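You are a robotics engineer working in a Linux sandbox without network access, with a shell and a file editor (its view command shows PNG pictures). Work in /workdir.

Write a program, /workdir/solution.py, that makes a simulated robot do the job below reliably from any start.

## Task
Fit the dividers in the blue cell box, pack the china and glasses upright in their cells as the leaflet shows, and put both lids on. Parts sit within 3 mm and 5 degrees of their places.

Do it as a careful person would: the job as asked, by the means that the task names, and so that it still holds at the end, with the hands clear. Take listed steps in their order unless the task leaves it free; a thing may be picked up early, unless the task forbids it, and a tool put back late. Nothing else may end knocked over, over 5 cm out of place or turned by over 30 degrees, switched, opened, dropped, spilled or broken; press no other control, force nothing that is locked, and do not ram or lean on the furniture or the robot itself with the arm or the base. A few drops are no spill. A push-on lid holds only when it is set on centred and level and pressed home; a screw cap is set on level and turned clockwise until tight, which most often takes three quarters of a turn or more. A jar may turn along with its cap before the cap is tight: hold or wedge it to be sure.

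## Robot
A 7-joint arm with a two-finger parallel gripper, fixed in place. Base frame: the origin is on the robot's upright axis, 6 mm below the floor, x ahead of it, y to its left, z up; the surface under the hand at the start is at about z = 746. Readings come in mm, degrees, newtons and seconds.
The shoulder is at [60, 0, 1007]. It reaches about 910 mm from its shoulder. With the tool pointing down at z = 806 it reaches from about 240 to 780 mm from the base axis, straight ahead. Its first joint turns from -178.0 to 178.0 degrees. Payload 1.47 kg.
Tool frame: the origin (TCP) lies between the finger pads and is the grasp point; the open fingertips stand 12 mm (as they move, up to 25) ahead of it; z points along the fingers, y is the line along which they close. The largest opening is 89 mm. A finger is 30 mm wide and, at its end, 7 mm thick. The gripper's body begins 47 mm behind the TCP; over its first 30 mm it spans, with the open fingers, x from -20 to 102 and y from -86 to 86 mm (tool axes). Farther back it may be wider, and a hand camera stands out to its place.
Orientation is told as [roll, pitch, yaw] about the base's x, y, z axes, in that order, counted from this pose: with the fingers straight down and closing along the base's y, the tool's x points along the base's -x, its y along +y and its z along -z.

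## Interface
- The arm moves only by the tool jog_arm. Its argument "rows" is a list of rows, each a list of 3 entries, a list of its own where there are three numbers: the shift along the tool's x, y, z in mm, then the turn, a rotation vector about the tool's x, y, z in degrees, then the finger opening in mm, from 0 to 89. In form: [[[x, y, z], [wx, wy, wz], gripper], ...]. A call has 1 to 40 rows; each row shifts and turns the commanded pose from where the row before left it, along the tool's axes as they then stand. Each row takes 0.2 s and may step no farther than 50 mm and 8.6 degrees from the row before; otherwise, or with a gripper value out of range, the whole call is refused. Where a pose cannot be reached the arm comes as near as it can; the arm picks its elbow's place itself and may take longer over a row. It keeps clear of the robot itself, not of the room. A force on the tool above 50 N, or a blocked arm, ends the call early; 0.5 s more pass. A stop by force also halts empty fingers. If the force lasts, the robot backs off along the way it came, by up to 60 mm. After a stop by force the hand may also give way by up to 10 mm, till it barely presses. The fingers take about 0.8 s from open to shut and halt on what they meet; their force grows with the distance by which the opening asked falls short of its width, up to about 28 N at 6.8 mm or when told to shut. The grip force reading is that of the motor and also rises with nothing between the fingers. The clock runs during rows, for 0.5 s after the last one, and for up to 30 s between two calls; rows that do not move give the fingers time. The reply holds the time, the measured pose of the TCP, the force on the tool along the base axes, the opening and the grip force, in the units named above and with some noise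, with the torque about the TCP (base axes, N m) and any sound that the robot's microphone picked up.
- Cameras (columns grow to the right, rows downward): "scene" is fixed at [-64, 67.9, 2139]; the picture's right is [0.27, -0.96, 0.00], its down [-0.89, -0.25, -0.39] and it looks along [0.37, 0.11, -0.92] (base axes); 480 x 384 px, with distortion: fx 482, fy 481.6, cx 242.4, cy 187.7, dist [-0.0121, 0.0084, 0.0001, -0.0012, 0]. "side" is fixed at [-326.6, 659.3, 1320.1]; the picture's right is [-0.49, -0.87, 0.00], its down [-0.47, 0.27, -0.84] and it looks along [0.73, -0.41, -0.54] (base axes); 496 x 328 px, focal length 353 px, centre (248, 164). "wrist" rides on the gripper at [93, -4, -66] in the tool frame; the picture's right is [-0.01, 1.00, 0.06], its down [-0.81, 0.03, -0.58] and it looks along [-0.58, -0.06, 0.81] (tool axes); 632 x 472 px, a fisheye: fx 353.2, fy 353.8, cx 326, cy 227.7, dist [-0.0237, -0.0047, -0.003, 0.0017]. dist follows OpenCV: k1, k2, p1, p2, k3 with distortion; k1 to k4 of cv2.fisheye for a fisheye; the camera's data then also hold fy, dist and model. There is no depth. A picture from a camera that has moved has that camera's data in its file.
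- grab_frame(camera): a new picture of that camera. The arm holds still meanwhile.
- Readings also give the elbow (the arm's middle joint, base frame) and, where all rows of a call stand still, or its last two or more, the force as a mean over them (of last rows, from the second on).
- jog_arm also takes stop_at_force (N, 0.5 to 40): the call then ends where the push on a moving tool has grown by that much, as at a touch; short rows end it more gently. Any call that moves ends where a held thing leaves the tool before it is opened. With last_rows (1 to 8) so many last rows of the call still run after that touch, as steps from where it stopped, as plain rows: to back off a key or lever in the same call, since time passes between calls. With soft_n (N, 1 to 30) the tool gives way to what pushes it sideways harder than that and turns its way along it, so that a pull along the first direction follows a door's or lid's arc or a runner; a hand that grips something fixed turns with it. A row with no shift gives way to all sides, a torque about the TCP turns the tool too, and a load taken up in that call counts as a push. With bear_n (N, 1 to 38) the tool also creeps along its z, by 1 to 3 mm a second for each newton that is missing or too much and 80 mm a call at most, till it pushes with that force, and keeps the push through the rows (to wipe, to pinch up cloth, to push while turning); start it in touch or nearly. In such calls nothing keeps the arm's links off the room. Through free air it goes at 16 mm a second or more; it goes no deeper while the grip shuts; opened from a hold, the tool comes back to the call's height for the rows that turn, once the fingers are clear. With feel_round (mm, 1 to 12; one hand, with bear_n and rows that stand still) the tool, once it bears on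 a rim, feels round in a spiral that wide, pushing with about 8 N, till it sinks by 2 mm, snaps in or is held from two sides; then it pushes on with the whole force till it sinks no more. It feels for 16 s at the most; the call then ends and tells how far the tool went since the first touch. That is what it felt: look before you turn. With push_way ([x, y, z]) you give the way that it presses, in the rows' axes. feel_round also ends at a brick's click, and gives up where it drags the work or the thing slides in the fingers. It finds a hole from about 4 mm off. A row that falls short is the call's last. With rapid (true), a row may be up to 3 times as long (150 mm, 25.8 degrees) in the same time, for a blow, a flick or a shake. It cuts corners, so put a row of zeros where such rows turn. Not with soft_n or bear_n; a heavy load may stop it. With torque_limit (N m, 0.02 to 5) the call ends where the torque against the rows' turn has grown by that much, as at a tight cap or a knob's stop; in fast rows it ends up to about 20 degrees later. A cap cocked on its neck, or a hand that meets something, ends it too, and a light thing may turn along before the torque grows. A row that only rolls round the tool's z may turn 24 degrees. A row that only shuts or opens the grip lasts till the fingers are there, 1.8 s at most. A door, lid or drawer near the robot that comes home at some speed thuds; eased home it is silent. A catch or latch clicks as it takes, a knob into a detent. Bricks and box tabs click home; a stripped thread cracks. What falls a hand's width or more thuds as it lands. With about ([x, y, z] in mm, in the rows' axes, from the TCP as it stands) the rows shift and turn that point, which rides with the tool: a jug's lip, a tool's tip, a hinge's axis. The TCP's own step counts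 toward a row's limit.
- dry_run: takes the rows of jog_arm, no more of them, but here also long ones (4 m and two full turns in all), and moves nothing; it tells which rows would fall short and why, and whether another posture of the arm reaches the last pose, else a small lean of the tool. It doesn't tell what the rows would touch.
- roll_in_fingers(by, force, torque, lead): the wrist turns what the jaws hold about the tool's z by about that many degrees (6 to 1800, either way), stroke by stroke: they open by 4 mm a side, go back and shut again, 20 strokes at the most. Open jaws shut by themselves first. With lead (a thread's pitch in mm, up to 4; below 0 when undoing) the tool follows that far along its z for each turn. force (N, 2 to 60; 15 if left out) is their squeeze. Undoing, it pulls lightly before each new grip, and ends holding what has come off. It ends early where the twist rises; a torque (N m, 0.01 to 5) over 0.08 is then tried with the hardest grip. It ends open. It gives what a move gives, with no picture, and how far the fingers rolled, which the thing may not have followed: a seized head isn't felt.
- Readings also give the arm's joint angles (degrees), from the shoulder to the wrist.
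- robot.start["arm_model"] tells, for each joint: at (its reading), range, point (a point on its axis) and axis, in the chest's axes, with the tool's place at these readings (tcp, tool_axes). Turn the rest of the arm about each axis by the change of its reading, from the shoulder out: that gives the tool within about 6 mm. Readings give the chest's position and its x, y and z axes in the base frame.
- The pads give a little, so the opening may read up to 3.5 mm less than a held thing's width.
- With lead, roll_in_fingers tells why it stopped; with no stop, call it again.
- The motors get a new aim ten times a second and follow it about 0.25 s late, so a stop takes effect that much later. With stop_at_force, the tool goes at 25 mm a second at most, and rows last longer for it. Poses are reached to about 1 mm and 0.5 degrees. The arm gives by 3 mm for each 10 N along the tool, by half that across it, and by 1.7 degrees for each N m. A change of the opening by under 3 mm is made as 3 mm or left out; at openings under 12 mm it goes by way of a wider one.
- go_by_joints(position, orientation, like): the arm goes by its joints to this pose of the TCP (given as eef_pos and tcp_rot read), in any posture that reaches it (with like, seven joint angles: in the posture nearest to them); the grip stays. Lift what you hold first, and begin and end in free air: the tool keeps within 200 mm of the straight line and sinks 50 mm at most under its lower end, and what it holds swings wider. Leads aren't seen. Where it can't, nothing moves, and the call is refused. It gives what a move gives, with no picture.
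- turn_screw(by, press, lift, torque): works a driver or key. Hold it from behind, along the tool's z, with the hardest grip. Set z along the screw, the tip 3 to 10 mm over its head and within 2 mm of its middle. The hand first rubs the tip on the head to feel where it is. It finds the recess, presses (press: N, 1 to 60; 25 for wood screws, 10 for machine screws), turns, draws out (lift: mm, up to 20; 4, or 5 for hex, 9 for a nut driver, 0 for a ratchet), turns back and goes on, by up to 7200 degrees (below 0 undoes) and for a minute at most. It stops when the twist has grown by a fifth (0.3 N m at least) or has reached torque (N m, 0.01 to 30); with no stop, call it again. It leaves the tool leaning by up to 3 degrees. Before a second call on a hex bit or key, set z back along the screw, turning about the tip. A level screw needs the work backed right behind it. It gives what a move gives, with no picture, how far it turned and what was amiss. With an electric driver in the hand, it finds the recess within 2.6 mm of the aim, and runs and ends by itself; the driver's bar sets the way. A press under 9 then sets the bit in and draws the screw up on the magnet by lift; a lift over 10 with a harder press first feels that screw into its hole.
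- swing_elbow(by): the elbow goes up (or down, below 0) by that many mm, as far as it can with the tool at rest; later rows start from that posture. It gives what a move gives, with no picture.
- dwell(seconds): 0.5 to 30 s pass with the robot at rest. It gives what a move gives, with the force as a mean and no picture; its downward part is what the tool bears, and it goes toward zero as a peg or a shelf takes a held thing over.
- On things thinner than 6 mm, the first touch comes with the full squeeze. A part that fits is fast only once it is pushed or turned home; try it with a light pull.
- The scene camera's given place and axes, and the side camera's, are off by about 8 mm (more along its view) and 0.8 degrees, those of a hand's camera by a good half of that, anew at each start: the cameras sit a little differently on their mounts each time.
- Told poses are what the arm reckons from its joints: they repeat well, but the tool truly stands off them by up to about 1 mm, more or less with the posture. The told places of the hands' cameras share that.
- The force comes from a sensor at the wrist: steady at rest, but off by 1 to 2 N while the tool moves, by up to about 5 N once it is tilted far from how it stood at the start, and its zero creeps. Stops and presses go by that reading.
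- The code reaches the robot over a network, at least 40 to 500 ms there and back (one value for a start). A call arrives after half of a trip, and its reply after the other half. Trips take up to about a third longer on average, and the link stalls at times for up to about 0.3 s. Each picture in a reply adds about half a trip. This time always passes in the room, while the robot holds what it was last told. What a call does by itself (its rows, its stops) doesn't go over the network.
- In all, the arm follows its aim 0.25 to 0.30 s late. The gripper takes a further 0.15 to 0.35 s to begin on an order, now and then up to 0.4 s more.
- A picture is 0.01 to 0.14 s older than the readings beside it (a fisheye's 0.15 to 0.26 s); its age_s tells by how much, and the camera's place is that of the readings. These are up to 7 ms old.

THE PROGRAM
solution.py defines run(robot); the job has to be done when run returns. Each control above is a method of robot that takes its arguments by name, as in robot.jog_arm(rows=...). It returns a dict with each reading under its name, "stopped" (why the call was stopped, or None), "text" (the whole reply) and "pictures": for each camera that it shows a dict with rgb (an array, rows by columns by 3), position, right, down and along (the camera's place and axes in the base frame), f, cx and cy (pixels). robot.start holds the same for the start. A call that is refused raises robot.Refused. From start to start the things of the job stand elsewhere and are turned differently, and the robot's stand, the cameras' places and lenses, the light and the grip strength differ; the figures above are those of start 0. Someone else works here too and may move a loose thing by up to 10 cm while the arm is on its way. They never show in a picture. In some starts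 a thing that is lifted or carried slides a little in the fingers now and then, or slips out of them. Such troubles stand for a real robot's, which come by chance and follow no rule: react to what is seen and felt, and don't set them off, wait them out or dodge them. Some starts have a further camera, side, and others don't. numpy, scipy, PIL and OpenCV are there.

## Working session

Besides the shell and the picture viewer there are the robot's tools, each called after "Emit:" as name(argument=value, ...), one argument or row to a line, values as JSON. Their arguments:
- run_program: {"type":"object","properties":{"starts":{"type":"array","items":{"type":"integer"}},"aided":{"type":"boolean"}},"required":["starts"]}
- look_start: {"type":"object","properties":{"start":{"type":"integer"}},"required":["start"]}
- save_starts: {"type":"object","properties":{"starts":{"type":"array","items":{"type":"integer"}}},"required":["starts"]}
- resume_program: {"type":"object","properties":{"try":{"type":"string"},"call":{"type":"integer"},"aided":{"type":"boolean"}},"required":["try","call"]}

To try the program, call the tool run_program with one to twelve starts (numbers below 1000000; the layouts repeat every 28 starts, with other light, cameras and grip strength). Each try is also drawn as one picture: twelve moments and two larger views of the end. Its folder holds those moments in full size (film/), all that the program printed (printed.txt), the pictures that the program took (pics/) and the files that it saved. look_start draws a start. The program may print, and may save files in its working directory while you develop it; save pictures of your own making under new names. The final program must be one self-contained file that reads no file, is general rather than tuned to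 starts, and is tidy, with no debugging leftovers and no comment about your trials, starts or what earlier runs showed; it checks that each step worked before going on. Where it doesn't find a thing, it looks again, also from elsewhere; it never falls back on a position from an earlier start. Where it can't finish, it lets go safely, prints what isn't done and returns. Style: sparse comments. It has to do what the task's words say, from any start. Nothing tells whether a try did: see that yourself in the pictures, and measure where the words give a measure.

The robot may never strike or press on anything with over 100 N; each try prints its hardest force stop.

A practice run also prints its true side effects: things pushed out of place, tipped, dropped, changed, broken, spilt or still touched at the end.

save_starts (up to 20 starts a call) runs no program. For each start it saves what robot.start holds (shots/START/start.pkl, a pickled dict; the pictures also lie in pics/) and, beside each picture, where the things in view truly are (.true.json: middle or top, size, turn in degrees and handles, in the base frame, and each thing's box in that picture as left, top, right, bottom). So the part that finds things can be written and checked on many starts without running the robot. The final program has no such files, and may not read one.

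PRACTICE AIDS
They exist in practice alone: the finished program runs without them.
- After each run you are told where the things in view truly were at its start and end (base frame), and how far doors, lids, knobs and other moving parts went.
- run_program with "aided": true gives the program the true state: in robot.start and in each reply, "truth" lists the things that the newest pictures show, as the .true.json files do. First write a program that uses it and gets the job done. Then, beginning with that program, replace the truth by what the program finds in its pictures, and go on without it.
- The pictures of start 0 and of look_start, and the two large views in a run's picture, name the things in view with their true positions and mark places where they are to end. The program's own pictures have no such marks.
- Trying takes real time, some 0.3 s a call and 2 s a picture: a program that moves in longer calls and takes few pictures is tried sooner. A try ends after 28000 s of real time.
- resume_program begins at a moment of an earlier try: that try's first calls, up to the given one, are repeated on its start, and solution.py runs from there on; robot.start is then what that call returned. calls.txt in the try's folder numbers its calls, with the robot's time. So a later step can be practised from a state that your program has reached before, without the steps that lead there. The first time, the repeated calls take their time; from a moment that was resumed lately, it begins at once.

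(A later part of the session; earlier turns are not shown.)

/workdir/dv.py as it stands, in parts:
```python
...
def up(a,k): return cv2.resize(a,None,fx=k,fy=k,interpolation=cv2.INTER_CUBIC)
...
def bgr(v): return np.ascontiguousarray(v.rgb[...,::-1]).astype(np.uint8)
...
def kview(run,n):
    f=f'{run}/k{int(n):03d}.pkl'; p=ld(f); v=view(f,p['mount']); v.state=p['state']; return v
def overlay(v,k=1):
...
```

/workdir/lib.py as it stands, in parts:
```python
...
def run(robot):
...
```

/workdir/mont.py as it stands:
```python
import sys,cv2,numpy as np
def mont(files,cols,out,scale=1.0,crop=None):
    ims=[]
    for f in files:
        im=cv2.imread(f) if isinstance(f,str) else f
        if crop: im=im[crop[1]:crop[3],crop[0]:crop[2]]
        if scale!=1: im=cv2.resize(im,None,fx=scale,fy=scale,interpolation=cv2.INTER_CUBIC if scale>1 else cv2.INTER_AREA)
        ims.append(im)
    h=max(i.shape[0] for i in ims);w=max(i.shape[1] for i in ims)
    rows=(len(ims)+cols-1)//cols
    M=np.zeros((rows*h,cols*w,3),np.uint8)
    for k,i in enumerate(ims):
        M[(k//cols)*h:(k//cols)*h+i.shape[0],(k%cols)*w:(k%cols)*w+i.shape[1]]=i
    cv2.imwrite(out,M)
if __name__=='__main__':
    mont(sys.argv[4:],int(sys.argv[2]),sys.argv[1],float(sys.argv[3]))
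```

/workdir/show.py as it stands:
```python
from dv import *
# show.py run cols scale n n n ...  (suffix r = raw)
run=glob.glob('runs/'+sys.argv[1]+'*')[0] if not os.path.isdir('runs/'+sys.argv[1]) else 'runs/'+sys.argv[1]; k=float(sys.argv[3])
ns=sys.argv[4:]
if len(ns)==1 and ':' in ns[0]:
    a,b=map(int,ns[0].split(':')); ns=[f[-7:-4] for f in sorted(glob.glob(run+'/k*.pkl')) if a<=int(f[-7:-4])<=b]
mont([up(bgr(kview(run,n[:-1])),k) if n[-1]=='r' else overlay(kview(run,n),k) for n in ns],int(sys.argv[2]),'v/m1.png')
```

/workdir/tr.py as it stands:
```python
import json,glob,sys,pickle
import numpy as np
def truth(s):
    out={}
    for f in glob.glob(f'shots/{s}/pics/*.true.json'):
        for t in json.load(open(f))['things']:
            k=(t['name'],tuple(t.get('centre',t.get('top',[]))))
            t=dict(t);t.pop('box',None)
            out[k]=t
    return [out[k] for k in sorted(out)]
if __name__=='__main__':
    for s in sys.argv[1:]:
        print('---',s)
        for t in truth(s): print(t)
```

Emit:
run_program(
  starts=[28,29,30,31,32,33],
)

```text
start 28: the program ran to its end; ended at 699 s after 486 calls; force stops 0; side effects: none; picture: runs/012_start28/film.png
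truly, at the start (base frame, mm): long divider middle [715.0, 5.0, 767.0], turned 147.0 degrees; long divider middle [676.0, -48.0, 773.0], turned 150.0 degrees; short divider middle [688.0, -26.0, 773.0], turned 150.0 degrees; short divider middle [664.0, -69.0, 773.0], turned 150.0 degrees; short divider middle [651.0, -91.0, 773.0], turned 150.0 degrees; cordial glass middle [65.0, 391.0, 783.0], turned 171.0 degrees; cordial glass middle [412.0, 535.0, 783.0], turned 15.0 degrees; cordial glass middle [465.0, 450.0, 783.0], turned -88.0 degrees; cordial glass middle [119.0, 371.0, 783.0], turned 140.0 degrees; egg cup middle [275.0, 514.0, 776.0], turned 153.0 degrees; egg cup middle [369.0, 157.0, 776.0], turned 105.0 degrees; egg cup middle [222.0, 436.0, 776.0], turned -40.0 degrees; egg cup middle [306.0, 651.0, 776.0], turned 26.0 degrees; salt shaker middle [66.0, 524.0, 781.0], turned -124.0 degrees; pepper shaker middle [357.0, 371.0, 781.0], turned -38.0 degrees; posy vase middle [256.0, 254.0, 784.0], turned -122.0 degrees
truly, at the end (base frame, mm): long divider middle [495.0, 279.0, 772.0], turned 156.0 degrees; long divider middle [473.0, 230.0, 772.0], turned 156.0 degrees; short divider middle [484.0, 255.0, 772.0], turned -114.0 degrees; short divider middle [435.0, 276.0, 772.0], turned -114.0 degrees; short divider middle [533.0, 232.0, 772.0], turned -114.0 degrees; cordial glass middle [530.0, 293.0, 788.0], turned 57.0 degrees; cordial glass middle [430.0, 335.0, 788.0], turned -5.0 degrees; cordial glass middle [479.0, 316.0, 788.0], turned -131.0 degrees; cordial glass middle [579.0, 272.0, 788.0], turned 67.0 degrees; egg cup middle [557.0, 221.0, 781.0], turned -28.0 degrees; egg cup middle [458.0, 264.0, 781.0], turned 52.0 degrees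; egg cup middle [410.0, 287.0, 781.0], turned -47.0 degrees; egg cup middle [509.0, 245.0, 781.0], turned 24.0 degrees; salt shaker middle [388.0, 239.0, 786.0], turned -148.0 degrees; pepper shaker middle [438.0, 217.0, 786.0], turned -24.0 degrees; posy vase middle [487.0, 193.0, 788.0], turned -138.0 degrees
#269 SLID

start 29: the program ran to its end; ended at 730 s after 509 calls; force stops 0; side effects: none; picture: runs/012_start29/film.png
truly, at the start (base frame, mm): long divider middle [624.0, 155.0, 760.0], turned 154.0 degrees; long divider middle [602.0, 109.0, 760.0], turned 154.0 degrees; short divider middle [613.0, 132.0, 760.0], turned 154.0 degrees; short divider middle [591.0, 86.0, 760.0], turned 154.0 degrees; short divider middle [580.0, 64.0, 760.0], turned 154.0 degrees; cordial glass middle [-40.0, 478.0, 770.0], turned -102.0 degrees; cordial glass middle [194.0, 573.0, 770.0], turned -117.0 degrees; cordial glass middle [553.0, 415.0, 770.0], turned -40.0 degrees; cordial glass middle [216.0, 308.0, 770.0], turned 33.0 degrees; egg cup middle [332.0, 587.0, 763.0], turned 31.0 degrees; egg cup middle [-18.0, 660.0, 763.0], turned -15.0 degrees; egg cup middle [431.0, 480.0, 763.0], turned 58.0 degrees; egg cup middle [262.0, 434.0, 763.0], turned 166.0 degrees; salt shaker middle [85.0, 462.0, 768.0], turned -123.0 degrees; pepper shaker middle [145.0, 675.0, 768.0], turned 169.0 degrees; posy vase middle [124.0, 366.0, 770.0], turned 13.0 degrees
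truly, at the end (base frame, mm): long divider middle [444.0, 354.0, 759.0], turned -30.0 degrees; long divider middle [416.0, 307.0, 759.0], turned 150.0 degrees; short divider middle [430.0, 331.0, 759.0], turned -120.0 degrees; short divider middle [383.0, 357.0, 759.0], turned -120.0 degrees; short divider middle [580.0, 63.0, 760.0], turned 154.0 degrees; cordial glass middle [385.0, 416.0, 775.0], turned -159.0 degrees; cordial glass middle [431.0, 390.0, 775.0], turned 166.0 degrees; cordial glass middle [528.0, 336.0, 775.0], turned -80.0 degrees; cordial glass middle [478.0, 363.0, 775.0], turned -29.0 degrees; egg cup middle [454.0, 317.0, 768.0], turned 27.0 degrees; egg cup middle [407.0, 344.0, 768.0], turned -53.0 degrees; egg cup middle [360.0, 373.0, 768.0], turned 65.0 degrees; egg cup middle [501.0, 291.0, 768.0], turned 162.0 degrees; salt shaker middle [334.0, 326.0, 773.0], turned -149.0 degrees; pepper shaker middle [379.0, 299.0, 773.0], turned 144.0 degrees; posy vase middle [425.0, 270.0, 775.0], turned -38.0 degrees
#144 NOT FOUND short divider
#329 SLID
#358 SLID
#434 GONE box lid
#447 GONE box lid
#461 GONE box lid
#475 GONE box lid
#489 GONE box lid

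start 30: the program ran to its end; ended at 941 s after 593 calls; force stops 0; side effects: none; picture: runs/012_start30/film.png
truly, at the start (base frame, mm): long divider middle [745.0, 113.0, 763.0], turned 152.0 degrees; long divider middle [720.0, 67.0, 763.0], turned 152.0 degrees; short divider middle [733.0, 90.0, 763.0], turned 152.0 degrees; short divider middle [708.0, 44.0, 763.0], turned 152.0 degrees; short divider middle [696.0, 21.0, 763.0], turned 152.0 degrees; cordial glass middle [473.0, 161.0, 774.0], turned -109.0 degrees; cordial glass middle [85.0, 569.0, 774.0], turned 81.0 degrees; cordial glass middle [322.0, 602.0, 774.0], turned -19.0 degrees; cordial glass middle [344.0, 494.0, 774.0], turned 92.0 degrees; egg cup middle [593.0, 494.0, 767.0], turned -50.0 degrees; egg cup middle [149.0, 379.0, 767.0], turned 41.0 degrees; egg cup middle [359.0, 405.0, 767.0], turned 11.0 degrees; egg cup middle [134.0, 631.0, 767.0], turned -19.0 degrees; salt shaker middle [315.0, 284.0, 772.0], turned -19.0 degrees; pepper shaker middle [394.0, 572.0, 772.0], turned -168.0 degrees; posy vase middle [177.0, 571.0, 775.0], turned -171.0 degrees
truly, at the end (base frame, mm): long divider middle [542.0, 364.0, 762.0], turned 149.0 degrees; long divider middle [514.0, 316.0, 762.0], turned -31.0 degrees; short divider middle [528.0, 340.0, 762.0], turned -121.0 degrees; short divider middle [576.0, 311.0, 762.0], turned -121.0 degrees; short divider middle [480.0, 369.0, 762.0], turned 59.0 degrees; cordial glass middle [579.0, 375.0, 779.0], turned -132.0 degrees; cordial glass middle [484.0, 431.0, 779.0], turned 35.0 degrees; cordial glass middle [534.0, 396.0, 779.0], turned -96.0 degrees; cordial glass middle [629.0, 345.0, 779.0],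 turned 22.0 degrees; egg cup middle [601.0, 298.0, 772.0], turned -128.0 degrees; egg cup middle [553.0, 326.0, 772.0], turned -55.0 degrees; egg cup middle [505.0, 356.0, 772.0], turned 17.0 degrees; egg cup middle [455.0, 382.0, 772.0], turned -49.0 degrees; salt shaker middle [427.0, 339.0, 777.0], turned -23.0 degrees; pepper shaker middle [477.0, 307.0, 777.0], turned -169.0 degrees; posy vase middle [523.0, 275.0, 780.0], turned 142.0 degrees
#179 SLIPPED None
#179 GONE glass
#374 SLID
#423 SLID
#446 SLIPPED None
#446 GONE pot
#455 NOT FOUND pot
#486 GONE box lid
#506 GONE box lid
#526 GONE box lid
#546 GONE box lid
#566 GONE box lid

start 31: the program ran to its end; ended at 904 s after 547 calls; force stops 1, the hardest at 50 N; side effects: none; picture: runs/012_start31/film.png
truly, at the start (base frame, mm): long divider middle [690.0, -51.0, 762.0], turned 135.0 degrees; long divider middle [654.0, -86.0, 762.0], turned -45.0 degrees; short divider middle [672.0, -68.0, 762.0], turned 135.0 degrees; short divider middle [636.0, -103.0, 762.0], turned 135.0 degrees; short divider middle [619.0, -121.0, 762.0], turned 135.0 degrees; cordial glass middle [318.0, 355.0, 772.0], turned 123.0 degrees; cordial glass middle [83.0, 440.0, 772.0], turned -79.0 degrees; cordial glass middle [474.0, 50.0, 772.0], turned -173.0 degrees; cordial glass middle [211.0, 410.0, 772.0], turned -93.0 degrees; egg cup middle [423.0, 356.0, 766.0], turned 140.0 degrees; egg cup middle [653.0, 344.0, 766.0], turned 159.0 degrees; egg cup middle [345.0, 564.0, 766.0], turned 133.0 degrees; egg cup middle [450.0, 415.0, 766.0], turned -152.0 degrees; salt shaker middle [354.0, 266.0, 770.0], turned -39.0 degrees; pepper shaker middle [360.0, 484.0, 770.0], turned -174.0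 degrees; posy vase middle [228.0, 271.0, 773.0], turned 5.0 degrees
truly, at the end (base frame, mm): long divider middle [582.0, 249.0, 761.0], turned 166.0 degrees; long divider middle [569.0, 197.0, 761.0], turned 166.0 degrees; short divider middle [576.0, 223.0, 761.0], turned -105.0 degrees; short divider middle [628.0, 209.0, 761.0], turned -105.0 degrees; short divider middle [523.0, 236.0, 761.0], turned 76.0 degrees; cordial glass middle [561.0, 281.0, 777.0], turned 84.0 degrees; cordial glass middle [510.0, 293.0, 777.0], turned -134.0 degrees; cordial glass middle [668.0, 254.0, 777.0], turned -165.0 degrees; cordial glass middle [614.0, 269.0, 777.0], turned -146.0 degrees; egg cup middle [603.0, 217.0, 770.0], turned 180.0 degrees; egg cup middle [654.0, 197.0, 770.0], turned -173.0 degrees; egg cup middle [497.0, 244.0, 770.0], turned 143.0 degrees; egg cup middle [550.0, 231.0, 770.0], turned -124.0 degrees; salt shaker middle [487.0, 193.0, 775.0], turned -20.0 degrees; pepper shaker middle [537.0, 181.0, 775.0], turned -174.0 degrees; posy vase middle [588.0, 164.0, 778.0], turned -68.0 degrees
#336 SLID
#353 SLID
#374 SLID
#460 GONE box lid
#481 GONE box lid
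#494 GONE box lid
#509 GONE box lid
#521 GONE box lid

start 32: the program crashed; ended at 356 s after 238 calls; force stops 0; side effects: none; picture: runs/012_start32/film.png
truly, at the start (base frame, mm): long divider middle [681.0, 106.0, 759.0], turned 149.0 degrees; long divider middle [655.0, 64.0, 759.0], turned 149.0 degrees; short divider middle [668.0, 85.0, 759.0], turned 149.0 degrees; short divider middle [642.0, 43.0, 759.0], turned 149.0 degrees; short divider middle [632.0, -1.0, 753.0], turned 155.0 degrees; cordial glass middle [154.0, 559.0, 769.0], turned -172.0 degrees; cordial glass middle [30.0, 422.0, 769.0], turned -115.0 degrees; cordial glass middle [350.0, 220.0, 769.0], turned 95.0 degrees; cordial glass middle [255.0, 250.0, 769.0], turned -9.0 degrees; egg cup middle [-29.0, 537.0, 762.0], turned 38.0 degrees; egg cup middle [304.0, 551.0, 762.0], turned -129.0 degrees; egg cup middle [230.0, 503.0, 762.0], turned 121.0 degrees; egg cup middle [176.0, 441.0, 762.0], turned -44.0 degrees; salt shaker middle [271.0, 670.0, 767.0], turned 89.0 degrees; pepper shaker middle [81.0, 470.0, 767.0], turned -34.0 degrees; posy vase middle [275.0, 460.0, 769.0], turned -146.0 degrees
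truly, at the end (base frame, mm): long divider middle [464.0, 286.0, 781.0], turned -134.0 degrees; long divider middle [458.0, 352.0, 767.0], turned -131.0 degrees; short divider middle [670.0, 83.0, 759.0], turned 149.0 degrees; short divider middle [642.0, 42.0, 759.0], turned 149.0 degrees; short divider middle [500.0, 282.0, 769.0], turned -151.0 degrees; cordial glass middle [526.0, 342.0, 819.0], turned 94.0 degrees; cordial glass middle [407.0, 308.0, 769.0], turned 101.0 degrees; cordial glass middle [523.0, 284.0, 754.0], turned 136.0 degrees; cordial glass middle [399.0, 363.0, 755.0], turned 151.0 degrees; egg cup middle [-29.0, 537.0, 762.0], turned 38.0 degrees; egg cup middle [304.0, 551.0, 762.0], turned -129.0 degrees; egg cup middle [230.0, 503.0, 762.0], turned 121.0 degrees; egg cup middle [176.0, 441.0, 762.0], turned -44.0 degrees; salt shaker middle [271.0, 670.0, 767.0], turned 89.0 degrees; pepper shaker middle [81.0, 470.0, 767.0], turned -34.0 degrees; posy vase middle [275.0, 460.0, 769.0], turned -146.0 degrees
Traceback (most recent call last):
  File "solution.py", line 1327, in pack
    self.pick(thing, self.goal(seat))
    ~~~~~~~~~^^^^^^^^^^^^^^^^^^^^^^^^
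  File "solution.py", line 1232, in pick
    self.sight(thing, arm.look())
    ~~~~~~~~~~^^^^^^^^^^^^^^^^^^^
  File "solution.py", line 1216, in sight
    raise Gone
<run_path>.Gone

During handling of the above exception, another exception occurred:

Traceback (most recent call last):
  File "solution.py", line 1380, in run
    _run(robot)
    ~~~~^^^^^^^
  File "solution.py", line 1344, in run
    packer.pack(shape, seat)
    ~~~~~~~~~~~^^^^^^^^^^^^^
  File "solution.py", line 1335, in pack
    self.search(thing)
    ~~~~~~~~~~~^^^^^^^
  File "solution.py", line 1142, in search
    views = [self.look_from(self.arm.vantage(centre + UP * 290 + heading(inward + angle) * 130, centre + UP * 30))
             ~~~~~~~~~~~~~~^^^^^^^^^^^^^^^^^^^^^^^^^^^^^^^^^^^^^^^^^^^^^^^^^^^^^^^^^^^^^^^^^^^^^^^^^^^^^^^^^^^^^^^
  File "solution.py", line 1008, in look_from
    self.travel(pose, None if self.held else 89)
    ~~~~~~~~~~~^^^^^^^^^^^^^^^^^^^^^^^^^^^^^^^^^
  File "solution.py", line 997, in travel
    arm.unfold(end)
    ~~~~~~~~~~^^^^^
  File "solution.py", line 906, in unfold
    self._read(self.robot.go_by_joints(position=pose.p.tolist(), orientation=angles.tolist(),
               ~~~~~~~~~~~~~~~~~~~~~~~^^^^^^^^^^^^^^^^^^^^^^^^^^^^^^^^^^^^^^^^^^^^^^^^^^^^^^^
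Refused: it found no way there; nothing moved

start 33: the program ran to its end; ended at 684 s after 506 calls; force stops 0; side effects: none; picture: runs/012_start33/film.png
truly, at the start (base frame, mm): long divider middle [552.0, 151.0, 759.0], turned 138.0 degrees; long divider middle [518.0, 114.0, 759.0], turned 138.0 degrees; short divider middle [535.0, 132.0, 759.0], turned 138.0 degrees; short divider middle [502.0, 95.0, 759.0], turned 138.0 degrees; short divider middle [459.0, 69.0, 753.0], turned 126.0 degrees; cordial glass middle [181.0, 448.0, 769.0], turned -58.0 degrees; cordial glass middle [113.0, 511.0, 769.0], turned 163.0 degrees; cordial glass middle [70.0, 634.0, 769.0], turned 20.0 degrees; cordial glass middle [160.0, 383.0, 769.0], turned 157.0 degrees; egg cup middle [269.0, 552.0, 763.0], turned 8.0 degrees; egg cup middle [32.0, 760.0, 763.0], turned 93.0 degrees; egg cup middle [301.0, 267.0, 763.0], turned -116.0 degrees; egg cup middle [303.0, 602.0, 763.0], turned -53.0 degrees; salt shaker middle [-83.0, 617.0, 767.0], turned -17.0 degrees; pepper shaker middle [-21.0, 533.0, 767.0], turned 38.0 degrees; posy vase middle [218.0, 710.0, 770.0], turned -104.0 degrees
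truly, at the end (base frame, mm): long divider middle [408.0, 413.0, 794.0], turned 131.0 degrees; long divider middle [367.0, 378.0, 758.0], turned 129.0 degrees; short divider middle [352.0, 437.0, 786.0], turned -140.0 degrees; short divider middle [423.0, 355.0, 793.0], turned -140.0 degrees; short divider middle [387.0, 396.0, 789.0], turned -140.0 degrees; cordial glass middle [414.0, 450.0, 774.0], turned -33.0 degrees; cordial glass middle [447.0, 407.0, 774.0], turned 171.0 degrees; cordial glass middle [25.0, 574.0, 750.0], turned 165.0 degrees; cordial glass middle [378.0, 490.0, 774.0], turned 132.0 degrees; egg cup middle [337.0, 459.0, 767.0], turned -33.0 degrees; egg cup middle [437.0, 332.0, 767.0], turned 131.0 degrees; egg cup middle [403.0, 371.0, 767.0], turned 156.0 degrees; egg cup middle [371.0, 414.0, 767.0], turned 16.0 degrees; salt shaker middle [294.0, 424.0, 772.0], turned -77.0 degrees; pepper shaker middle [328.0, 382.0, 772.0], turned -23.0 degrees; posy vase middle [363.0, 338.0, 775.0], turned -133.0 degrees
#222 SLIPPED stopped in row 6: the held thing left the tool; the commanded pose is now the measured one
#222 GONE glass
#254 NOT FOUND glass
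#291 SLID
#463 SLIPPED stopped in row 5: the held thing left the tool; the commanded pose is now the measured one
#463 GONE box lid
```

```bash
cd /workdir && tail -n 14 runs/012_start28/log.txt | cut -c1-150; echo; grep -A4 "grip box lid" runs/012_start29/log.txt | head -8; echo; head -40 runs/012_start32/log.txt | grep -v found | cut -c1-150; grep -h "50\b.*stopped\|force limit\|above" runs/012_start31/moves.txt | cut -c1-330 | head -5
```

```text
#454 placed [-1.4 0.4 -0.0] 0.63
#454 grip box lid 32.00 [777.7 8.7 836.6 137.2 0.0 32.0 -0.0]
#457 sight box lid [835.1 113.2 745.6] [1.5 -0.3 0.0] 0.05 0.59 0.64
#460 sight box lid [835.7 113.4 745.6] [0.4 0.5 0.0] -0.02 0.40 0.68
#462 sight box lid [835.7 113.5 745.6] [-0.0 0.0 0.0] -0.02 0.40 0.58
#462 closed 15.20 15.99 [-41.9 -0.6 80.8] [-49.3 -0.4 172.9] [0.0 -0.3 0.1]
#462 hold [-1.3 -0.4 2.3] [-0.0 0.1 -0.1] 0.82 0.58 15.20 [0.0 -0.3 0.1]
#464 hold [-1.0 -0.3 2.3] [0.0 0.0 -0.1] 0.83 0.58 15.20 [-0.2 -0.5 -1.7]
#467 hold [-1.5 -0.5 2.3] [-0.0 0.2 -0.1] 0.83 0.58 15.20 [0.0 0.0 -1.9]
#467 box [0.0 0.0 0.0] 0.00 0.00 0.00
#469 hold [-1.2 -0.3 2.2] [0.0 0.1 -0.1] 0.84 0.57 15.20 [0.1 -0.1 -1.7]
#469 box [0.0 0.0 0.0] 0.00 0.00 0.00
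#471 lowered [0.5 0.2 1.0] [-0.9 -0.4 0.3] True
#476 box [-0.1 -0.4 -0.0] 0.08 0.00 0.54

#431 grip box lid 0.00 [695.8 21.1 825.0 306.2 0.0 0.0 -0.0]
#434 sight box lid [708.3 249.9 732.2] [-0.4 -0.8 0.0] -0.14 0.33 0.82
#434 GONE box lid
#444 lid [695.9 258.3 732.2] -32.17 0.33
#444 grip box lid 0.00 [686.5 22.1 825.0 305.7 0.0 0.0 -0.0]
#447 sight box lid [695.6 257.6 732.2] [0.1 -0.7 0.0] 0.25 0.17 0.81
#447 GONE box lid
#458 lid [694.2 259.6 732.2] -32.41 0.32

#43 box [459.8 318.2 728.7] 135.17 1.06 [-0.7 1.2 2.1 0.1 0.3 -0.3] 0.50
#43 lid [852.9 268.6 728.7] -116.59 0.52
#43 missing ['pot']
#46 label 128 160 177.66 55.46
#55 divider short divider [673.6 81.8 735.3] 148.86 0.37
#55 divider short divider [637.8 74.4 735.2] 148.91 0.33
#55 divider short divider [699.3 95.3 735.4] 148.93 0.32
#55 divider short divider [647.8 39.4 735.1] 148.87 0.31
#55 divider short divider [637.6 -4.6 735.6] 154.64 0.15
#55 divider short divider [636.1 30.5 731.3] 148.91 0.08
#55 divider short divider [497.6 151.7 728.7] 132.42 0.07
#55 divider short divider [649.2 8.3 728.9] 149.19 0.05
#55 divider short divider [713.5 102.7 728.9] 149.32 0.04
#55 NOT FOUND long divider
#55 NOT FOUND long divider
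#55 grip short divider 31.08 [646.4 8.5 786.7 140.5 0.0 0.0 -0.0]
#58 sight short divider [698.9 95.2 735.4] [0.3 0.3 0.0] -0.19 0.81 1.00
#61 sight short divider [698.2 94.7 735.4] [0.4 0.8 0.0] 0.44 0.56 0.73
#63 sight short divider [698.5 94.9 735.4] [-0.1 -0.3 0.0] -0.45 0.54 0.32
#63 closed 3.60 4.24 [-0.4 0.8 51.8] [-0.1 0.1 -0.1] [0.2 0.1 0.1]
#63 hold [-0.0 0.2 0.0] [-0.0 0.0 -0.3] 0.53 0.32 3.60 [0.2 0.1 0.1]
#65 hold [-0.0 -1.1 -0.3] [-0.0 -0.1 -1.0] 0.51 0.32 3.60 [0.4 0.2 -0.2]
#68 hold [0.1 -0.7 0.6] [-0.0 0.8 -0.3] 0.75 0.32 3.60 [0.3 0.2 0.1]
#68 box [-0.3 0.1 0.0] 0.00 0.48 0.89
#70 hold [0.3 -0.8 -0.1] [0.0 0.2 -0.6] 0.58 0.32 3.60 [0.2 0.0 0.2]
#70 box [-0.5 0.1 0.1] -0.00 0.42 0.84
#72 lowered [0.5 -0.2 44.6] [0.5 0.1 0.4] True
#77 box [-0.3 0.1 0.2] -0.01 0.54 0.87
#116 t=203.7 [577.2, 223.1, 788.2] [0.0, 0.0, -104.5] F=[0.0, 0.2, 0.7] T=[0.03, -0.01, 0.02] gap=4.0 gf=25.9 q=[20.0, 31.0, 4.0, 106.0, -3.0, 43.0, -50.0] stopped in row 19: the force on the tool changed by as much as was asked; the commanded pose now lies on the row's line, as far along as the tool got 
#205 t=349.4 [560.9, 280.2, 819.3] [0.1, 0.0, -164.3] F=[0.3, 0.2, 0.2] T=[-0.07, -0.01, 0.0] gap=33.5 gf=27.5 q=[50.0, 32.0, -24.0, 102.0, 16.0, 50.0, 3.0] stopped in row 18: the force on the tool changed by as much as was asked; the commanded pose now lies on the row's line, as far along as the tool got 
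#250 t=419.1 [667.5, 254.2, 842.6] [-0.1, 0.1, -164.5] F=[0.3, 0.1, 0.6] T=[-0.01, 0.06, 0.01] gap=36.0 gf=27.6 q=[26.0, 44.0, -4.0, 73.0, 3.0, 62.0, 5.0] stopped in row 10: the force on the tool changed by as much as was asked; the commanded pose now lies on the row's line, as far along as the tool got 
#294 t=488.2 [550.2, 229.8, 809.6] [-0.1, 0.0, -104.2] F=[-0.3, 0.2, 0.4] T=[-0.02, 0.0, 0.0] gap=37.5 gf=27.2 q=[23.0, 25.0, 2.0, 111.0, -2.0, 44.0, -50.0] stopped in row 19: the force on the tool changed by as much as was asked; the commanded pose now lies on the row's line, as far along as the tool got 
#427 t=696.0 [641.9, 152.3, 809.8] [0.1, 0.1, -104.4] F=[0.6, -0.1, 0.6] T=[0.05, 0.07, 0.02] gap=40.0 gf=27.7 q=[10.0, 36.0, 6.0, 94.0, -5.0, 50.0, -58.0] stopped in row 19: the force on the tool changed by as much as was asked; the commanded pose now lies on the row's line, as far along as the tool got 
```

View /workdir/runs/012_start28/film.png

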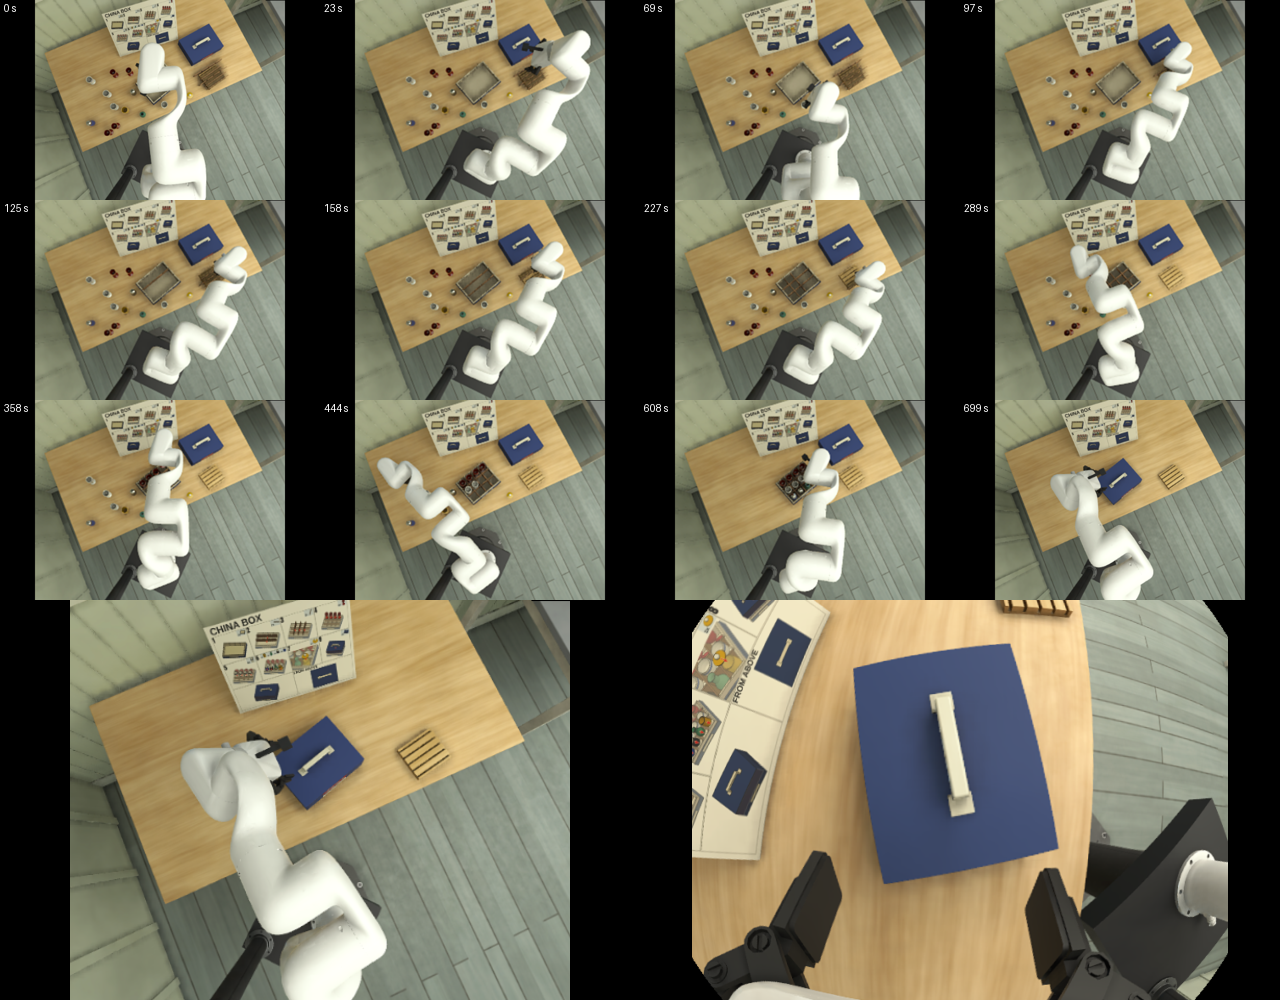

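```bash
cd /workdir && cat > mv.sh <<'E'
#!/bin/bash
# mv.sh run a b : merged log
r=$(ls -d /workdir/runs/*$1 | tail -1)
cat $r/moves.txt $r/log.txt | awk -v a=$2 -v b=$3 '{n=substr($1,2)+0; if(n>=a&&n<=b) print n" "$0}' | sort -s -n -k1,1 | cut -d' ' -f2- | sed 's/the force on the tool changed by as much as was asked.*/TOUCH/; s/; the commanded.*//; s/\.0,/,/g; s/, /,/g; s/stopped in //' | cut -c1-${4:-200}
E
chmod +x mv.sh; ./mv.sh 012_start30 176 180; echo; ./mv.sh 012_start30 443 447; echo; ./mv.sh 012_start33 216 223;  echo; ./mv.sh 012_start33 455 464; echo; grep -v "changed by as much" runs/012_start31/moves.txt | grep stopped | cut -c1-330
```

```text
#176 t=277.8 [343.2,494.1,922.3] [0,0.2,-120.0] F=[0.4,-0.7,-0.3] T=[0.1,0.06,0.02] gap=0.0 gf=19.6 q=[53,21,8,97,-4,62,2.0]  
#177 t=280.0 [483.5,431.5,922.2] [0.1,-0.2,-135.8] F=[0.7,-0.8,-0.6] T=[0.12,0.11,0.01] gap=0.0 gf=20.0 q=[43,28,3,86,-2,66,2.0]  
#178 t=281.1 [483.9,432.5,921.5] [0.1,-0.2,-135.7] F=[0.4,-0.7,-0.2] T=[0.11,0.05,0.0] gap=0.0 gf=19.3 q=[43,29,3,86,-2,66,2.0]  
#179 hold [-1.7 1.2 2.7] [2.0 0.5 -0.0] 0.21 0.68 0.00 [0.4 -0.7 -0.2]
#179 SLIPPED None
#179 GONE glass
#180 t=285.2 [428.9,455.2,963.6] [0,-0.1,-72.9] F=[0.4,-0.9,-0.4] T=[0.15,0.05,0.0] gap=88.7 gf=0.0 q=[39,23,15,87,-6,70,-52.0]  

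#443 t=673.3 [199.8,474,912.3] [-0.2,-0.1,-106.6] F=[0,-0.7,-0.7] T=[0.1,0.01,-0.01] gap=0.0 gf=21.1 q=[63,8,10,117,-2,56,1.0]  
#444 t=677.0 [573.3,250.3,912.4] [-0.4,-0.2,-120.7] F=[0.6,-0.6,-0.5] T=[0.08,0.1,0.0] gap=0.0 gf=20.9 q=[30,22,-5,97,2,62,-35.0]  
#445 t=678.2 [573.3,250.3,912.4] [-0.4,-0.2,-120.6] F=[0.6,-0.7,-0.5] T=[0.1,0.1,0.0] gap=0.0 gf=21.0 q=[30,22,-5,97,2,61,-35.0]  
#446 hold [-3.9 -1.1 5.3] [-1.5 -1.1 -0.0] 0.24 0.72 0.00 [0.6 -0.7 -0.5]
#446 SLIPPED None
#446 GONE pot
#447 t=681.4 [528.3,290.6,964.1] [0.2,-0.1,-92.0] F=[0.3,-0.5,-0.3] T=[0.07,0.06,-0.01] gap=88.4 gf=0.1 q=[34,16,-2,98,0,67,-56.0]  

#216 t=301.2 [70.1,635.1,864.4] [-0.3,-0.3,-90.8] F=[0.3,-0.3,-0.0] T=[0.05,0.04,0.0] gap=48.8 gf=0.1 q=[88,38,1,80,-1,62,0.0]  
#217 t=304.0 [69.7,635.3,813.3] [0.1,0,-90.8] F=[0.1,-0.2,0.0] T=[0.04,0.03,0.0] gap=48.8 gf=0.0 q=[88,42,2,83,-1,55,1.0]  
#218 sight glass [70.4 636.5 733.3] [-1.1 0.3 0.8] 0.00 0.63 1.00
#219 t=305.8 [69.7,635.2,813.3] [0,0,-90.8] F=[0,-0.1,-0.0] T=[0.03,0.04,0.0] gap=33.7 gf=28.2 q=[88,42,2,83,-1,55,1.0]  
#220 sight glass [70.3 636.6 733.5] [-0.1 -0.1 0.2] 0.00 0.59 0.68
#220 closed 33.70 35.30 [1.4 0.5 79.8] [0.0 0.0 0.1] [0.0 -0.1 -0.0]
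#220 hold [1.6 -0.0 -0.6] [0.1 -0.6 0.0] 0.62 0.68 33.70 [0.0 -0.1 -0.0]
#221 t=307.7 [70.4,634.3,913.9] [0.1,0,-90.8] F=[0.2,-0.3,-0.3] T=[0.05,0.01,-0.02] gap=0.0 gf=20.1 q=[89,35,1,77,-0,68,0.0] row 6: the held thing left the tool
#222 hold [2.6 2.4 -1.2] [1.8 0.1 0.0] 0.25 0.67 0.00 [0.2 -0.3 -0.3]
#222 SLIPPED row 6: the held thing left the tool
#222 GONE glass
#223 t=311.5 [23.2,615.5,956.8] [0,0.2,-29.8] F=[0.3,0,-0.5] T=[0.01,0.04,0.0] gap=88.8 gf=0.1 q=[84,30,13,78,-7,72,-53.0]  

#455 t=613.7 [760.4,314,864.0] [0,32.1,-100.3] F=[0.5,-0.4,-1.1] T=[0.13,0.04,0.06] gap=88.4 gf=0.1 q=[15,60,5,50,28,58,-76.0]  
#456 sight box lid [759.7 319.5 731.5] [1.3 -1.7 0.0] 0.16 0.52 0.63
#457 t=615.5 [758.9,312.9,863.6] [0,32.1,-100.4] F=[0.7,-0.3,-0.8] T=[0.09,0.08,0.06] gap=28.4 gf=0.1 q=[14,60,5,51,28,57,-76.0]  
#458 t=617.9 [759,313.6,822.6] [0,32.2,-100.4] F=[0.8,-0.6,-0.9] T=[0.13,0.08,0.08] gap=28.4 gf=0.0 q=[14,63,6,52,29,54,-78.0]  
#459 sight box lid [759.7 320.0 731.5] [-0.4 -0.1 0.0] 0.07 0.46 0.68
#460 t=619.6 [758.8,313.5,822.0] [0,32.1,-99.9] F=[0.7,-0.5,-1.0] T=[0.15,0.07,0.08] gap=15.2 gf=27.7 q=[14,63,6,52,29,54,-78.0]  
#461 sight box lid [760.2 320.0 731.5] [-0.0 0.5 0.0] -0.02 0.40 0.59
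#461 closed 15.20 16.04 [-42.5 0.3 80.2] [-0.1 -32.1 0.2] [0.7 -0.5 -1.0]
#461 hold [1.6 0.0 2.9] [0.0 0.1 -0.0] 0.85 0.57 15.20 [0.7 -0.5 -1.0]
#462 t=621.5 [759.5,313.3,899.5] [0.1,31.9,-99.9] F=[0.7,-0.4,-1.1] T=[0.14,0.08,0.07] gap=0.0 gf=22.9 q=[14,59,6,47,27,62,-74.0] row 5: the held thing left the tool
#463 hold [-0.2 1.2 -0.1] [-0.0 -0.3 -1.2] 0.07 0.60 0.00 [0.7 -0.4 -1.1]
#463 SLIPPED row 5: the held thing left the tool
#463 GONE box lid
#464 t=625.4 [671.8,390.1,942.9] [-0.1,10.1,-136.3] F=[0.1,-0.7,-0.3] T=[0.11,0,0.02] gap=88.8 gf=0.1 q=[38,50,-12,50,12,71,-16.0]  

#337 t=548.9 [662.5, 201.0, 868.9] [-1.0, 1.5, -104.6] F=[0.0, 0.6, -1.6] T=[-0.08, -0.01, 0.03] gap=36.8 gf=27.9 q=[17.0, 38.0, 2.0, 80.0, 1.0, 62.0, -58.0] stopped in row 2: the force on the tool passed its limit at 50 N (the readings are from after the stop); the commanded pose is now the measured one 
```

```bash
cd /workdir && ./mv.sh 012_start30 170 176; echo; ./mv.sh 012_start30 439 443; echo; ./mv.sh 012_start31 332 341; cat runs/012_start33/calls.txt | sed -n '219,223p' | cut -c1-400; grep -h -A2 "GONE glass" runs/012_start30/log.txt; python3 show.py 012_start33 3 1 220 222 225 228 231 463; ls runs/012_start33 | grep -v '^k'
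```

```text
#170 t=272.4 [343.4,494.1,817.9] [0,-0.1,-119.6] F=[0.6,-0.5,-0.3] T=[0.08,0.07,0.0] gap=50.0 gf=0.1 q=[54,29,7,103,-5,48,3.0]  
#171 sight glass [344.4 495.6 736.7] [-1.9 -0.1 1.7] 0.00 0.68 0.97
#172 t=274.4 [344.3,493.9,818.1] [0,0,-120.0] F=[0.4,-0.5,-0.2] T=[0.08,0.09,0.0] gap=36.4 gf=26.0 q=[54,29,7,103,-5,48,3.0]  
#173 sight glass [345.0 493.5 736.3] [1.5 1.6 -0.4] 0.00 0.60 0.70
#173 closed 36.40 36.63 [0.1 0.8 81.8] [0.0 0.0 -0.1] [0.4 -0.5 -0.2]
#173 hold [-0.1 0.1 0.5] [0.9 -0.7 -0.0] 0.66 0.70 36.40 [0.4 -0.5 -0.2]
#174 t=276.5 [342.9,494.1,909.2] [0,0.1,-120.0] F=[0.4,-0.5,-0.4] T=[0.09,0.05,0.0] gap=16.3 gf=2.3 q=[53,22,8,98,-4,60,3.0] row 6: the held thing left the tool
#175 hold [2.4 0.4 -0.7] [0.6 -2.0 0.0] 0.20 0.44 16.30 [0.4 -0.5 -0.4]
#176 t=277.8 [343.2,494.1,922.3] [0,0.2,-120.0] F=[0.4,-0.7,-0.3] T=[0.1,0.06,0.02] gap=0.0 gf=19.6 q=[53,21,8,97,-4,62,2.0]  

#439 t=669.9 [200.6,474.7,806.5] [-0.2,-0.3,-106.6] F=[0.3,-0.8,-0.2] T=[0.13,0.09,-0.01] gap=42.2 gf=25.4 q=[65,19,9,122,-4,40,3.0]  
#440 sight pot [199.6 473.3 733.9] [0.6 0.1 -0.3] 0.00 0.72 0.74
#440 closed 42.20 41.62 [-1.2 -0.3 72.6] [-0.2 0.3 -0.1] [0.3 -0.8 -0.2]
#440 hold [0.1 0.1 0.1] [-0.4 -0.4 -0.0] 0.74 0.74 42.20 [0.3 -0.8 -0.2]
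#441 t=672.0 [200.3,474.6,890.9] [-0.1,-0.1,-106.6] F=[0.5,-0.9,-0.2] T=[0.12,0.07,-0.01] gap=29.2 gf=1.2 q=[64,10,10,118,-2,52,2.0] row 6: the held thing left the tool
#442 hold [-0.1 -0.1 -0.0] [-0.8 0.1 0.0] 0.19 0.52 29.20 [0.5 -0.9 -0.2]
#443 t=673.3 [199.8,474,912.3] [-0.2,-0.1,-106.6] F=[0,-0.7,-0.7] T=[0.1,0.01,-0.01] gap=0.0 gf=21.1 q=[63,8,10,117,-2,56,1.0]  

#332 t=543.9 [655.3,203.5,907.3] [0,-0.3,-104.3] F=[-0.2,0.3,-0.4] T=[-0.04,-0.03,0.0] gap=39.5 gf=28.0 q=[17,34,3,79,-2,67,-56.0]  
#333 t=545.2 [656.1,204,906.9] [0,-0.3,-104.3] F=[0.1,0,-0.2] T=[0.01,0.03,0.01] gap=39.5 gf=28.2 q=[17,35,3,79,-2,67,-56.0]  
#334 hold [-1.7 0.2 0.2] [-0.4 1.8 -0.0] 0.62 0.71 39.50 [0.1 0.0 -0.2]
#334 box [0.1 -0.1 -0.4] -0.02 0.88 0.65
#335 t=547.3 [662.3,201.9,874.4] [1.1,0.3,-104.4] F=[4.1,-2.1,17.1] T=[-0.01,0.09,0.03] gap=36.8 gf=28.0 q=[18,36,0,82,-1,61,-57.0]  
#336 hold [0.6 0.1 2.4] [2.5 -1.9 -0.0] 0.22 0.65 36.80 [4.1 -2.1 17.1]
#336 SLID
#336 box [0.0 0.1 -0.2] -0.00 0.89 0.61
#337 t=548.9 [662.5,201,868.9] [-1,1.5,-104.6] F=[0,0.6,-1.6] T=[-0.08,-0.01,0.03] gap=36.8 gf=27.9 q=[17,38,2,80,1,62,-58.0] row 2: the force on the tool passed its limit at 50 N (the readings are fr
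#338 t=554.4 [658.3,201.7,807.7] [-2.5,1.7,-104.6] F=[-1.2,0.4,0.3] T=[-0.03,-0.04,0.0] gap=36.8 gf=28.2 q=[16,42,2,83,2,56,-58.0] row 23: TOUCH
#338 lowered [0.2 0.5 0.5] [-1.2 0.4 0.3] True
#340 t=556.7 [658.7,201.6,807.8] [-2.4,1.7,-104.6] F=[-0.2,0.3,-0.0] T=[-0.05,0,0.01] gap=46.8 gf=0.2 q=[16,42,2,83,2,56,-58.0]  
#341 t=558.5 [658.2,202.3,865.8] [-2.4,1.7,-104.6] F=[0.2,0,-0.4] T=[0.01,0.02,0.01] gap=46.8 gf=0.0 q=[16,38,2,80,1,63,-58.0]  
219 305.8 s jog_arm
220 305.8 s grab_frame
221 307.7 s jog_arm
222 307.8 s grab_frame
223 311.5 s jog_arm
#179 GONE glass
#189 found glass [344.0 495.5 734.5] 0.74
#189 missing ['pot lid']
calls.txt
film
film.png
log.txt
moves.txt
pics
printed.txt
solution.py
start.pkl
```

View /workdir/v/m1.png

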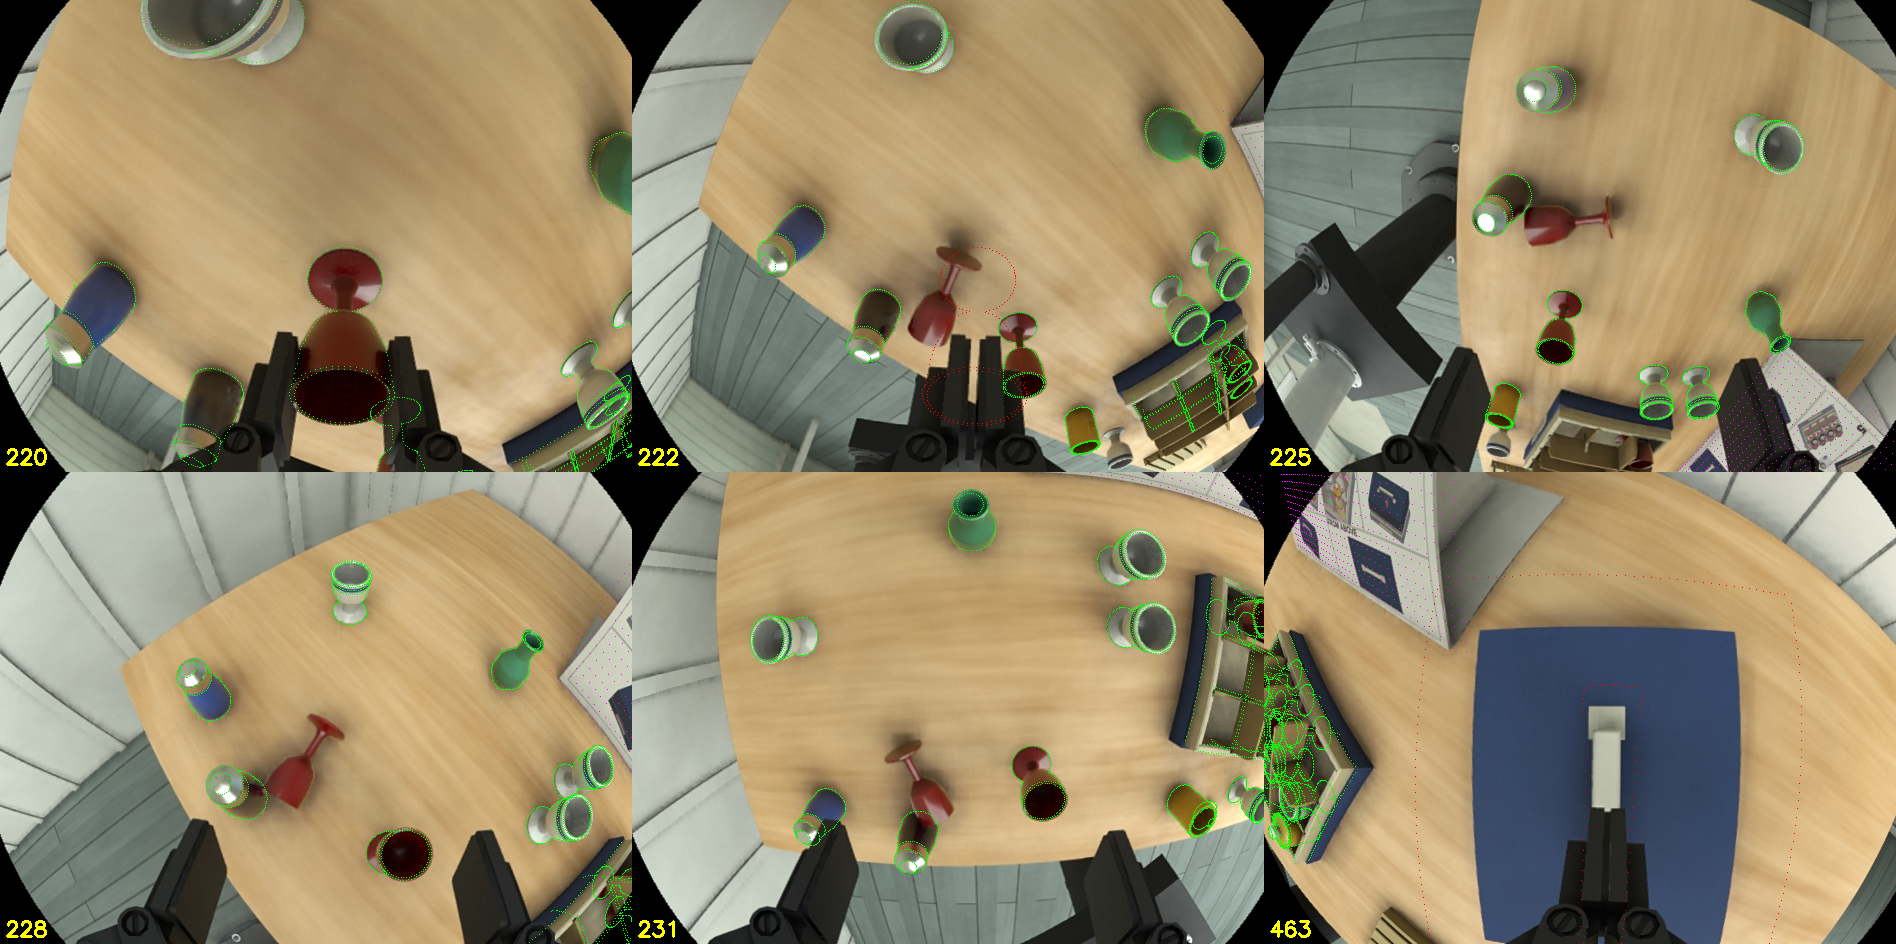

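```bash
cd /workdir && cat > sh2.py <<'E'
from dv import *
# sh2.py cols scale run:n,n,nr ...
ims=[];k=float(sys.argv[2])
for a in sys.argv[3:]:
    r,ns=a.split(':'); run=sorted(glob.glob('runs/*'+r))[-1]
    for n in ns.split(','):
        im=up(bgr(kview(run,n[:-1])),k) if n[-1]=='r' else overlay(kview(run,n),k)
        cv2.putText(im,run[5:],(5,14),0,.5,(0,255,255),1); ims.append(im)
mont(ims,int(sys.argv[1]),'v/m1.png')
E
./mv.sh 012_start31 322 331 150; echo; ./mv.sh 012_start33 55 80 150 | grep -v " t="; python3 sh2.py 3 1 012_start31:334,336 012_start32:34,46 012_start33:70,73
```

```text
#322 t=529.0 [652.8,344.9,865.5] [0,0.1,-150.0] F=[-0.1,-0.1,-0.4] T=[0.02,-0.02,0.0] gap=88.8 gf=0.1 q=[33,51,-4,58,4,71,-1.0]  
#323 t=530.2 [653.2,344.8,865.6] [0,0.2,-150.0] F=[-0.3,0.1,-0.4] T=[-0.01,-0.04,0.0] gap=88.8 gf=0.0 q=[33,51,-4,58,4,71,-1.0]  
#324 sight egg cup [652.5 343.6 733.8] [1.2 0.6 -0.2] 0.00 0.79 1.00
#325 t=532.5 [652.7,343.3,866.2] [0,0.2,-150.0] F=[0.1,0,-0.4] T=[0.02,0.02,0.0] gap=52.8 gf=0.1 q=[32,50,-4,59,4,70,-2.0]  
#326 t=535.9 [653,343.7,804.6] [-0.1,-0.2,-150.0] F=[0.1,0.1,-0.1] T=[0,0.01,0.01] gap=52.8 gf=0.0 q=[32,54,-4,62,4,64,-2.0]  
#327 sight egg cup [652.2 343.3 734.1] [0.4 0.1 0.3] 0.00 0.64 1.00
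#328 t=538.4 [653.1,343.6,804.9] [-0.1,-0.2,-149.8] F=[-0.1,0,0.0] T=[0.01,-0.03,0.0] gap=39.5 gf=27.7 q=[32,54,-4,62,4,64,-2.0]  
#329 sight egg cup [651.8 343.0 733.9] [0.5 0.1 -0.2] 0.00 0.64 0.72
#329 closed 39.50 40.32 [-1.2 -0.0 71.0] [-0.1 0.2 0.0] [-0.1 0.0 0.0]
#329 hold [0.1 -0.1 -0.5] [-0.4 1.0 0.0] 0.65 0.72 39.50 [-0.1 0.0 0.0]
#330 t=541.0 [652.9,343.1,906.1] [-0.1,-0.2,-149.8] F=[0.3,0.3,-0.5] T=[-0.02,0.04,0.01] gap=39.5 gf=28.0 q=[32,50,-4,53,3,77,-1.0]  
#331 hold [-1.4 -0.1 0.5] [-0.3 1.8 -0.0] 0.69 0.72 39.50 [0.3 0.3 -0.5]

#56 divider short divider [459.8 69.4 731.9] 126.42 0.79
#56 divider long divider [519.1 114.4 738.1] 137.72 0.71
#56 divider short divider [535.9 133.1 738.1] 137.74 0.69
#56 divider short divider [502.1 96.0 737.8] 137.71 0.67
#56 divider long divider [552.9 151.6 738.4] 137.74 0.60
#56 divider short divider [404.6 244.0 736.9] 130.81 0.10
#56 divider short divider [667.5 365.8 737.4] 74.33 0.09
#56 divider short divider [488.7 86.6 731.2] 128.66 0.05
#56 divider long divider [594.4 -64.3 737.5] 139.97 0.03
#56 divider short divider [324.3 266.7 737.2] 82.52 0.02
#56 grip long divider 27.40 [515.7 17.1 787.3 300.7 0.0 0.0 0.0]
#60 sight long divider [552.8 151.1 738.4] [-0.3 0.4 0.0] -0.00 0.92 1.00
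#63 sight long divider [552.4 151.2 738.4] [0.4 0.2 0.0] -0.01 0.72 0.66
#65 sight long divider [552.4 151.1 738.4] [-0.0 0.1 0.0] -0.04 0.76 0.35
#65 closed 4.00 4.01 [0.2 -0.1 48.1] [0.0 0.0 179.9] [0.1 -0.1 0.3]
#65 hold [0.0 0.1 -0.3] [0.0 0.2 -0.1] 0.81 0.35 4.00 [0.1 -0.1 0.3]
#67 hold [0.1 -0.5 0.0] [0.0 0.1 -0.0] 0.73 0.35 4.00 [0.2 0.0 -0.3]
#70 hold [0.3 -0.6 -0.1] [0.0 0.2 -0.1] 0.87 0.35 4.00 [0.8 -0.3 -0.1]
#70 box [0.1 0.1 -0.3] 0.02 0.92 0.89
#72 hold [0.1 -0.2 -0.1] [0.0 0.0 -0.1] 0.92 0.35 4.00 [0.2 -0.4 0.1]
#72 box [0.3 -0.2 0.4] 0.01 0.88 0.80
#74 lowered [0.6 1.0 41.6] [0.0 -0.4 -0.3] True
#79 box [1.6 -0.3 -0.3] -0.42 0.90 0.93
#79 grip long divider 55.22 [473.2 14.0 786.9 303.7 0.0 0.0 -0.0]Traceback (most recent call last):
  File "/workdir/sh2.py", line 7, in <module>
    im=up(bgr(kview(run,n[:-1])),k) if n[-1]=='r' else overlay(kview(run,n),k)
                                                               ~~~~~^^^^^^^
  File "/workdir/dv.py", line 58, in kview
    f=f'{run}/k{int(n):03d}.pkl'; p=ld(f); v=view(f,p['mount']); v.state=p['state']; return v
                                    ~~^^^
  File "/workdir/dv.py", line 5, in ld
    def ld(f): return pickle.load(open(f,'rb'))
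                                  ~~~~^^^^^^^^
FileNotFoundError: [Errno 2] No such file or directory: 'runs/012_start32/k034.pkl'
```

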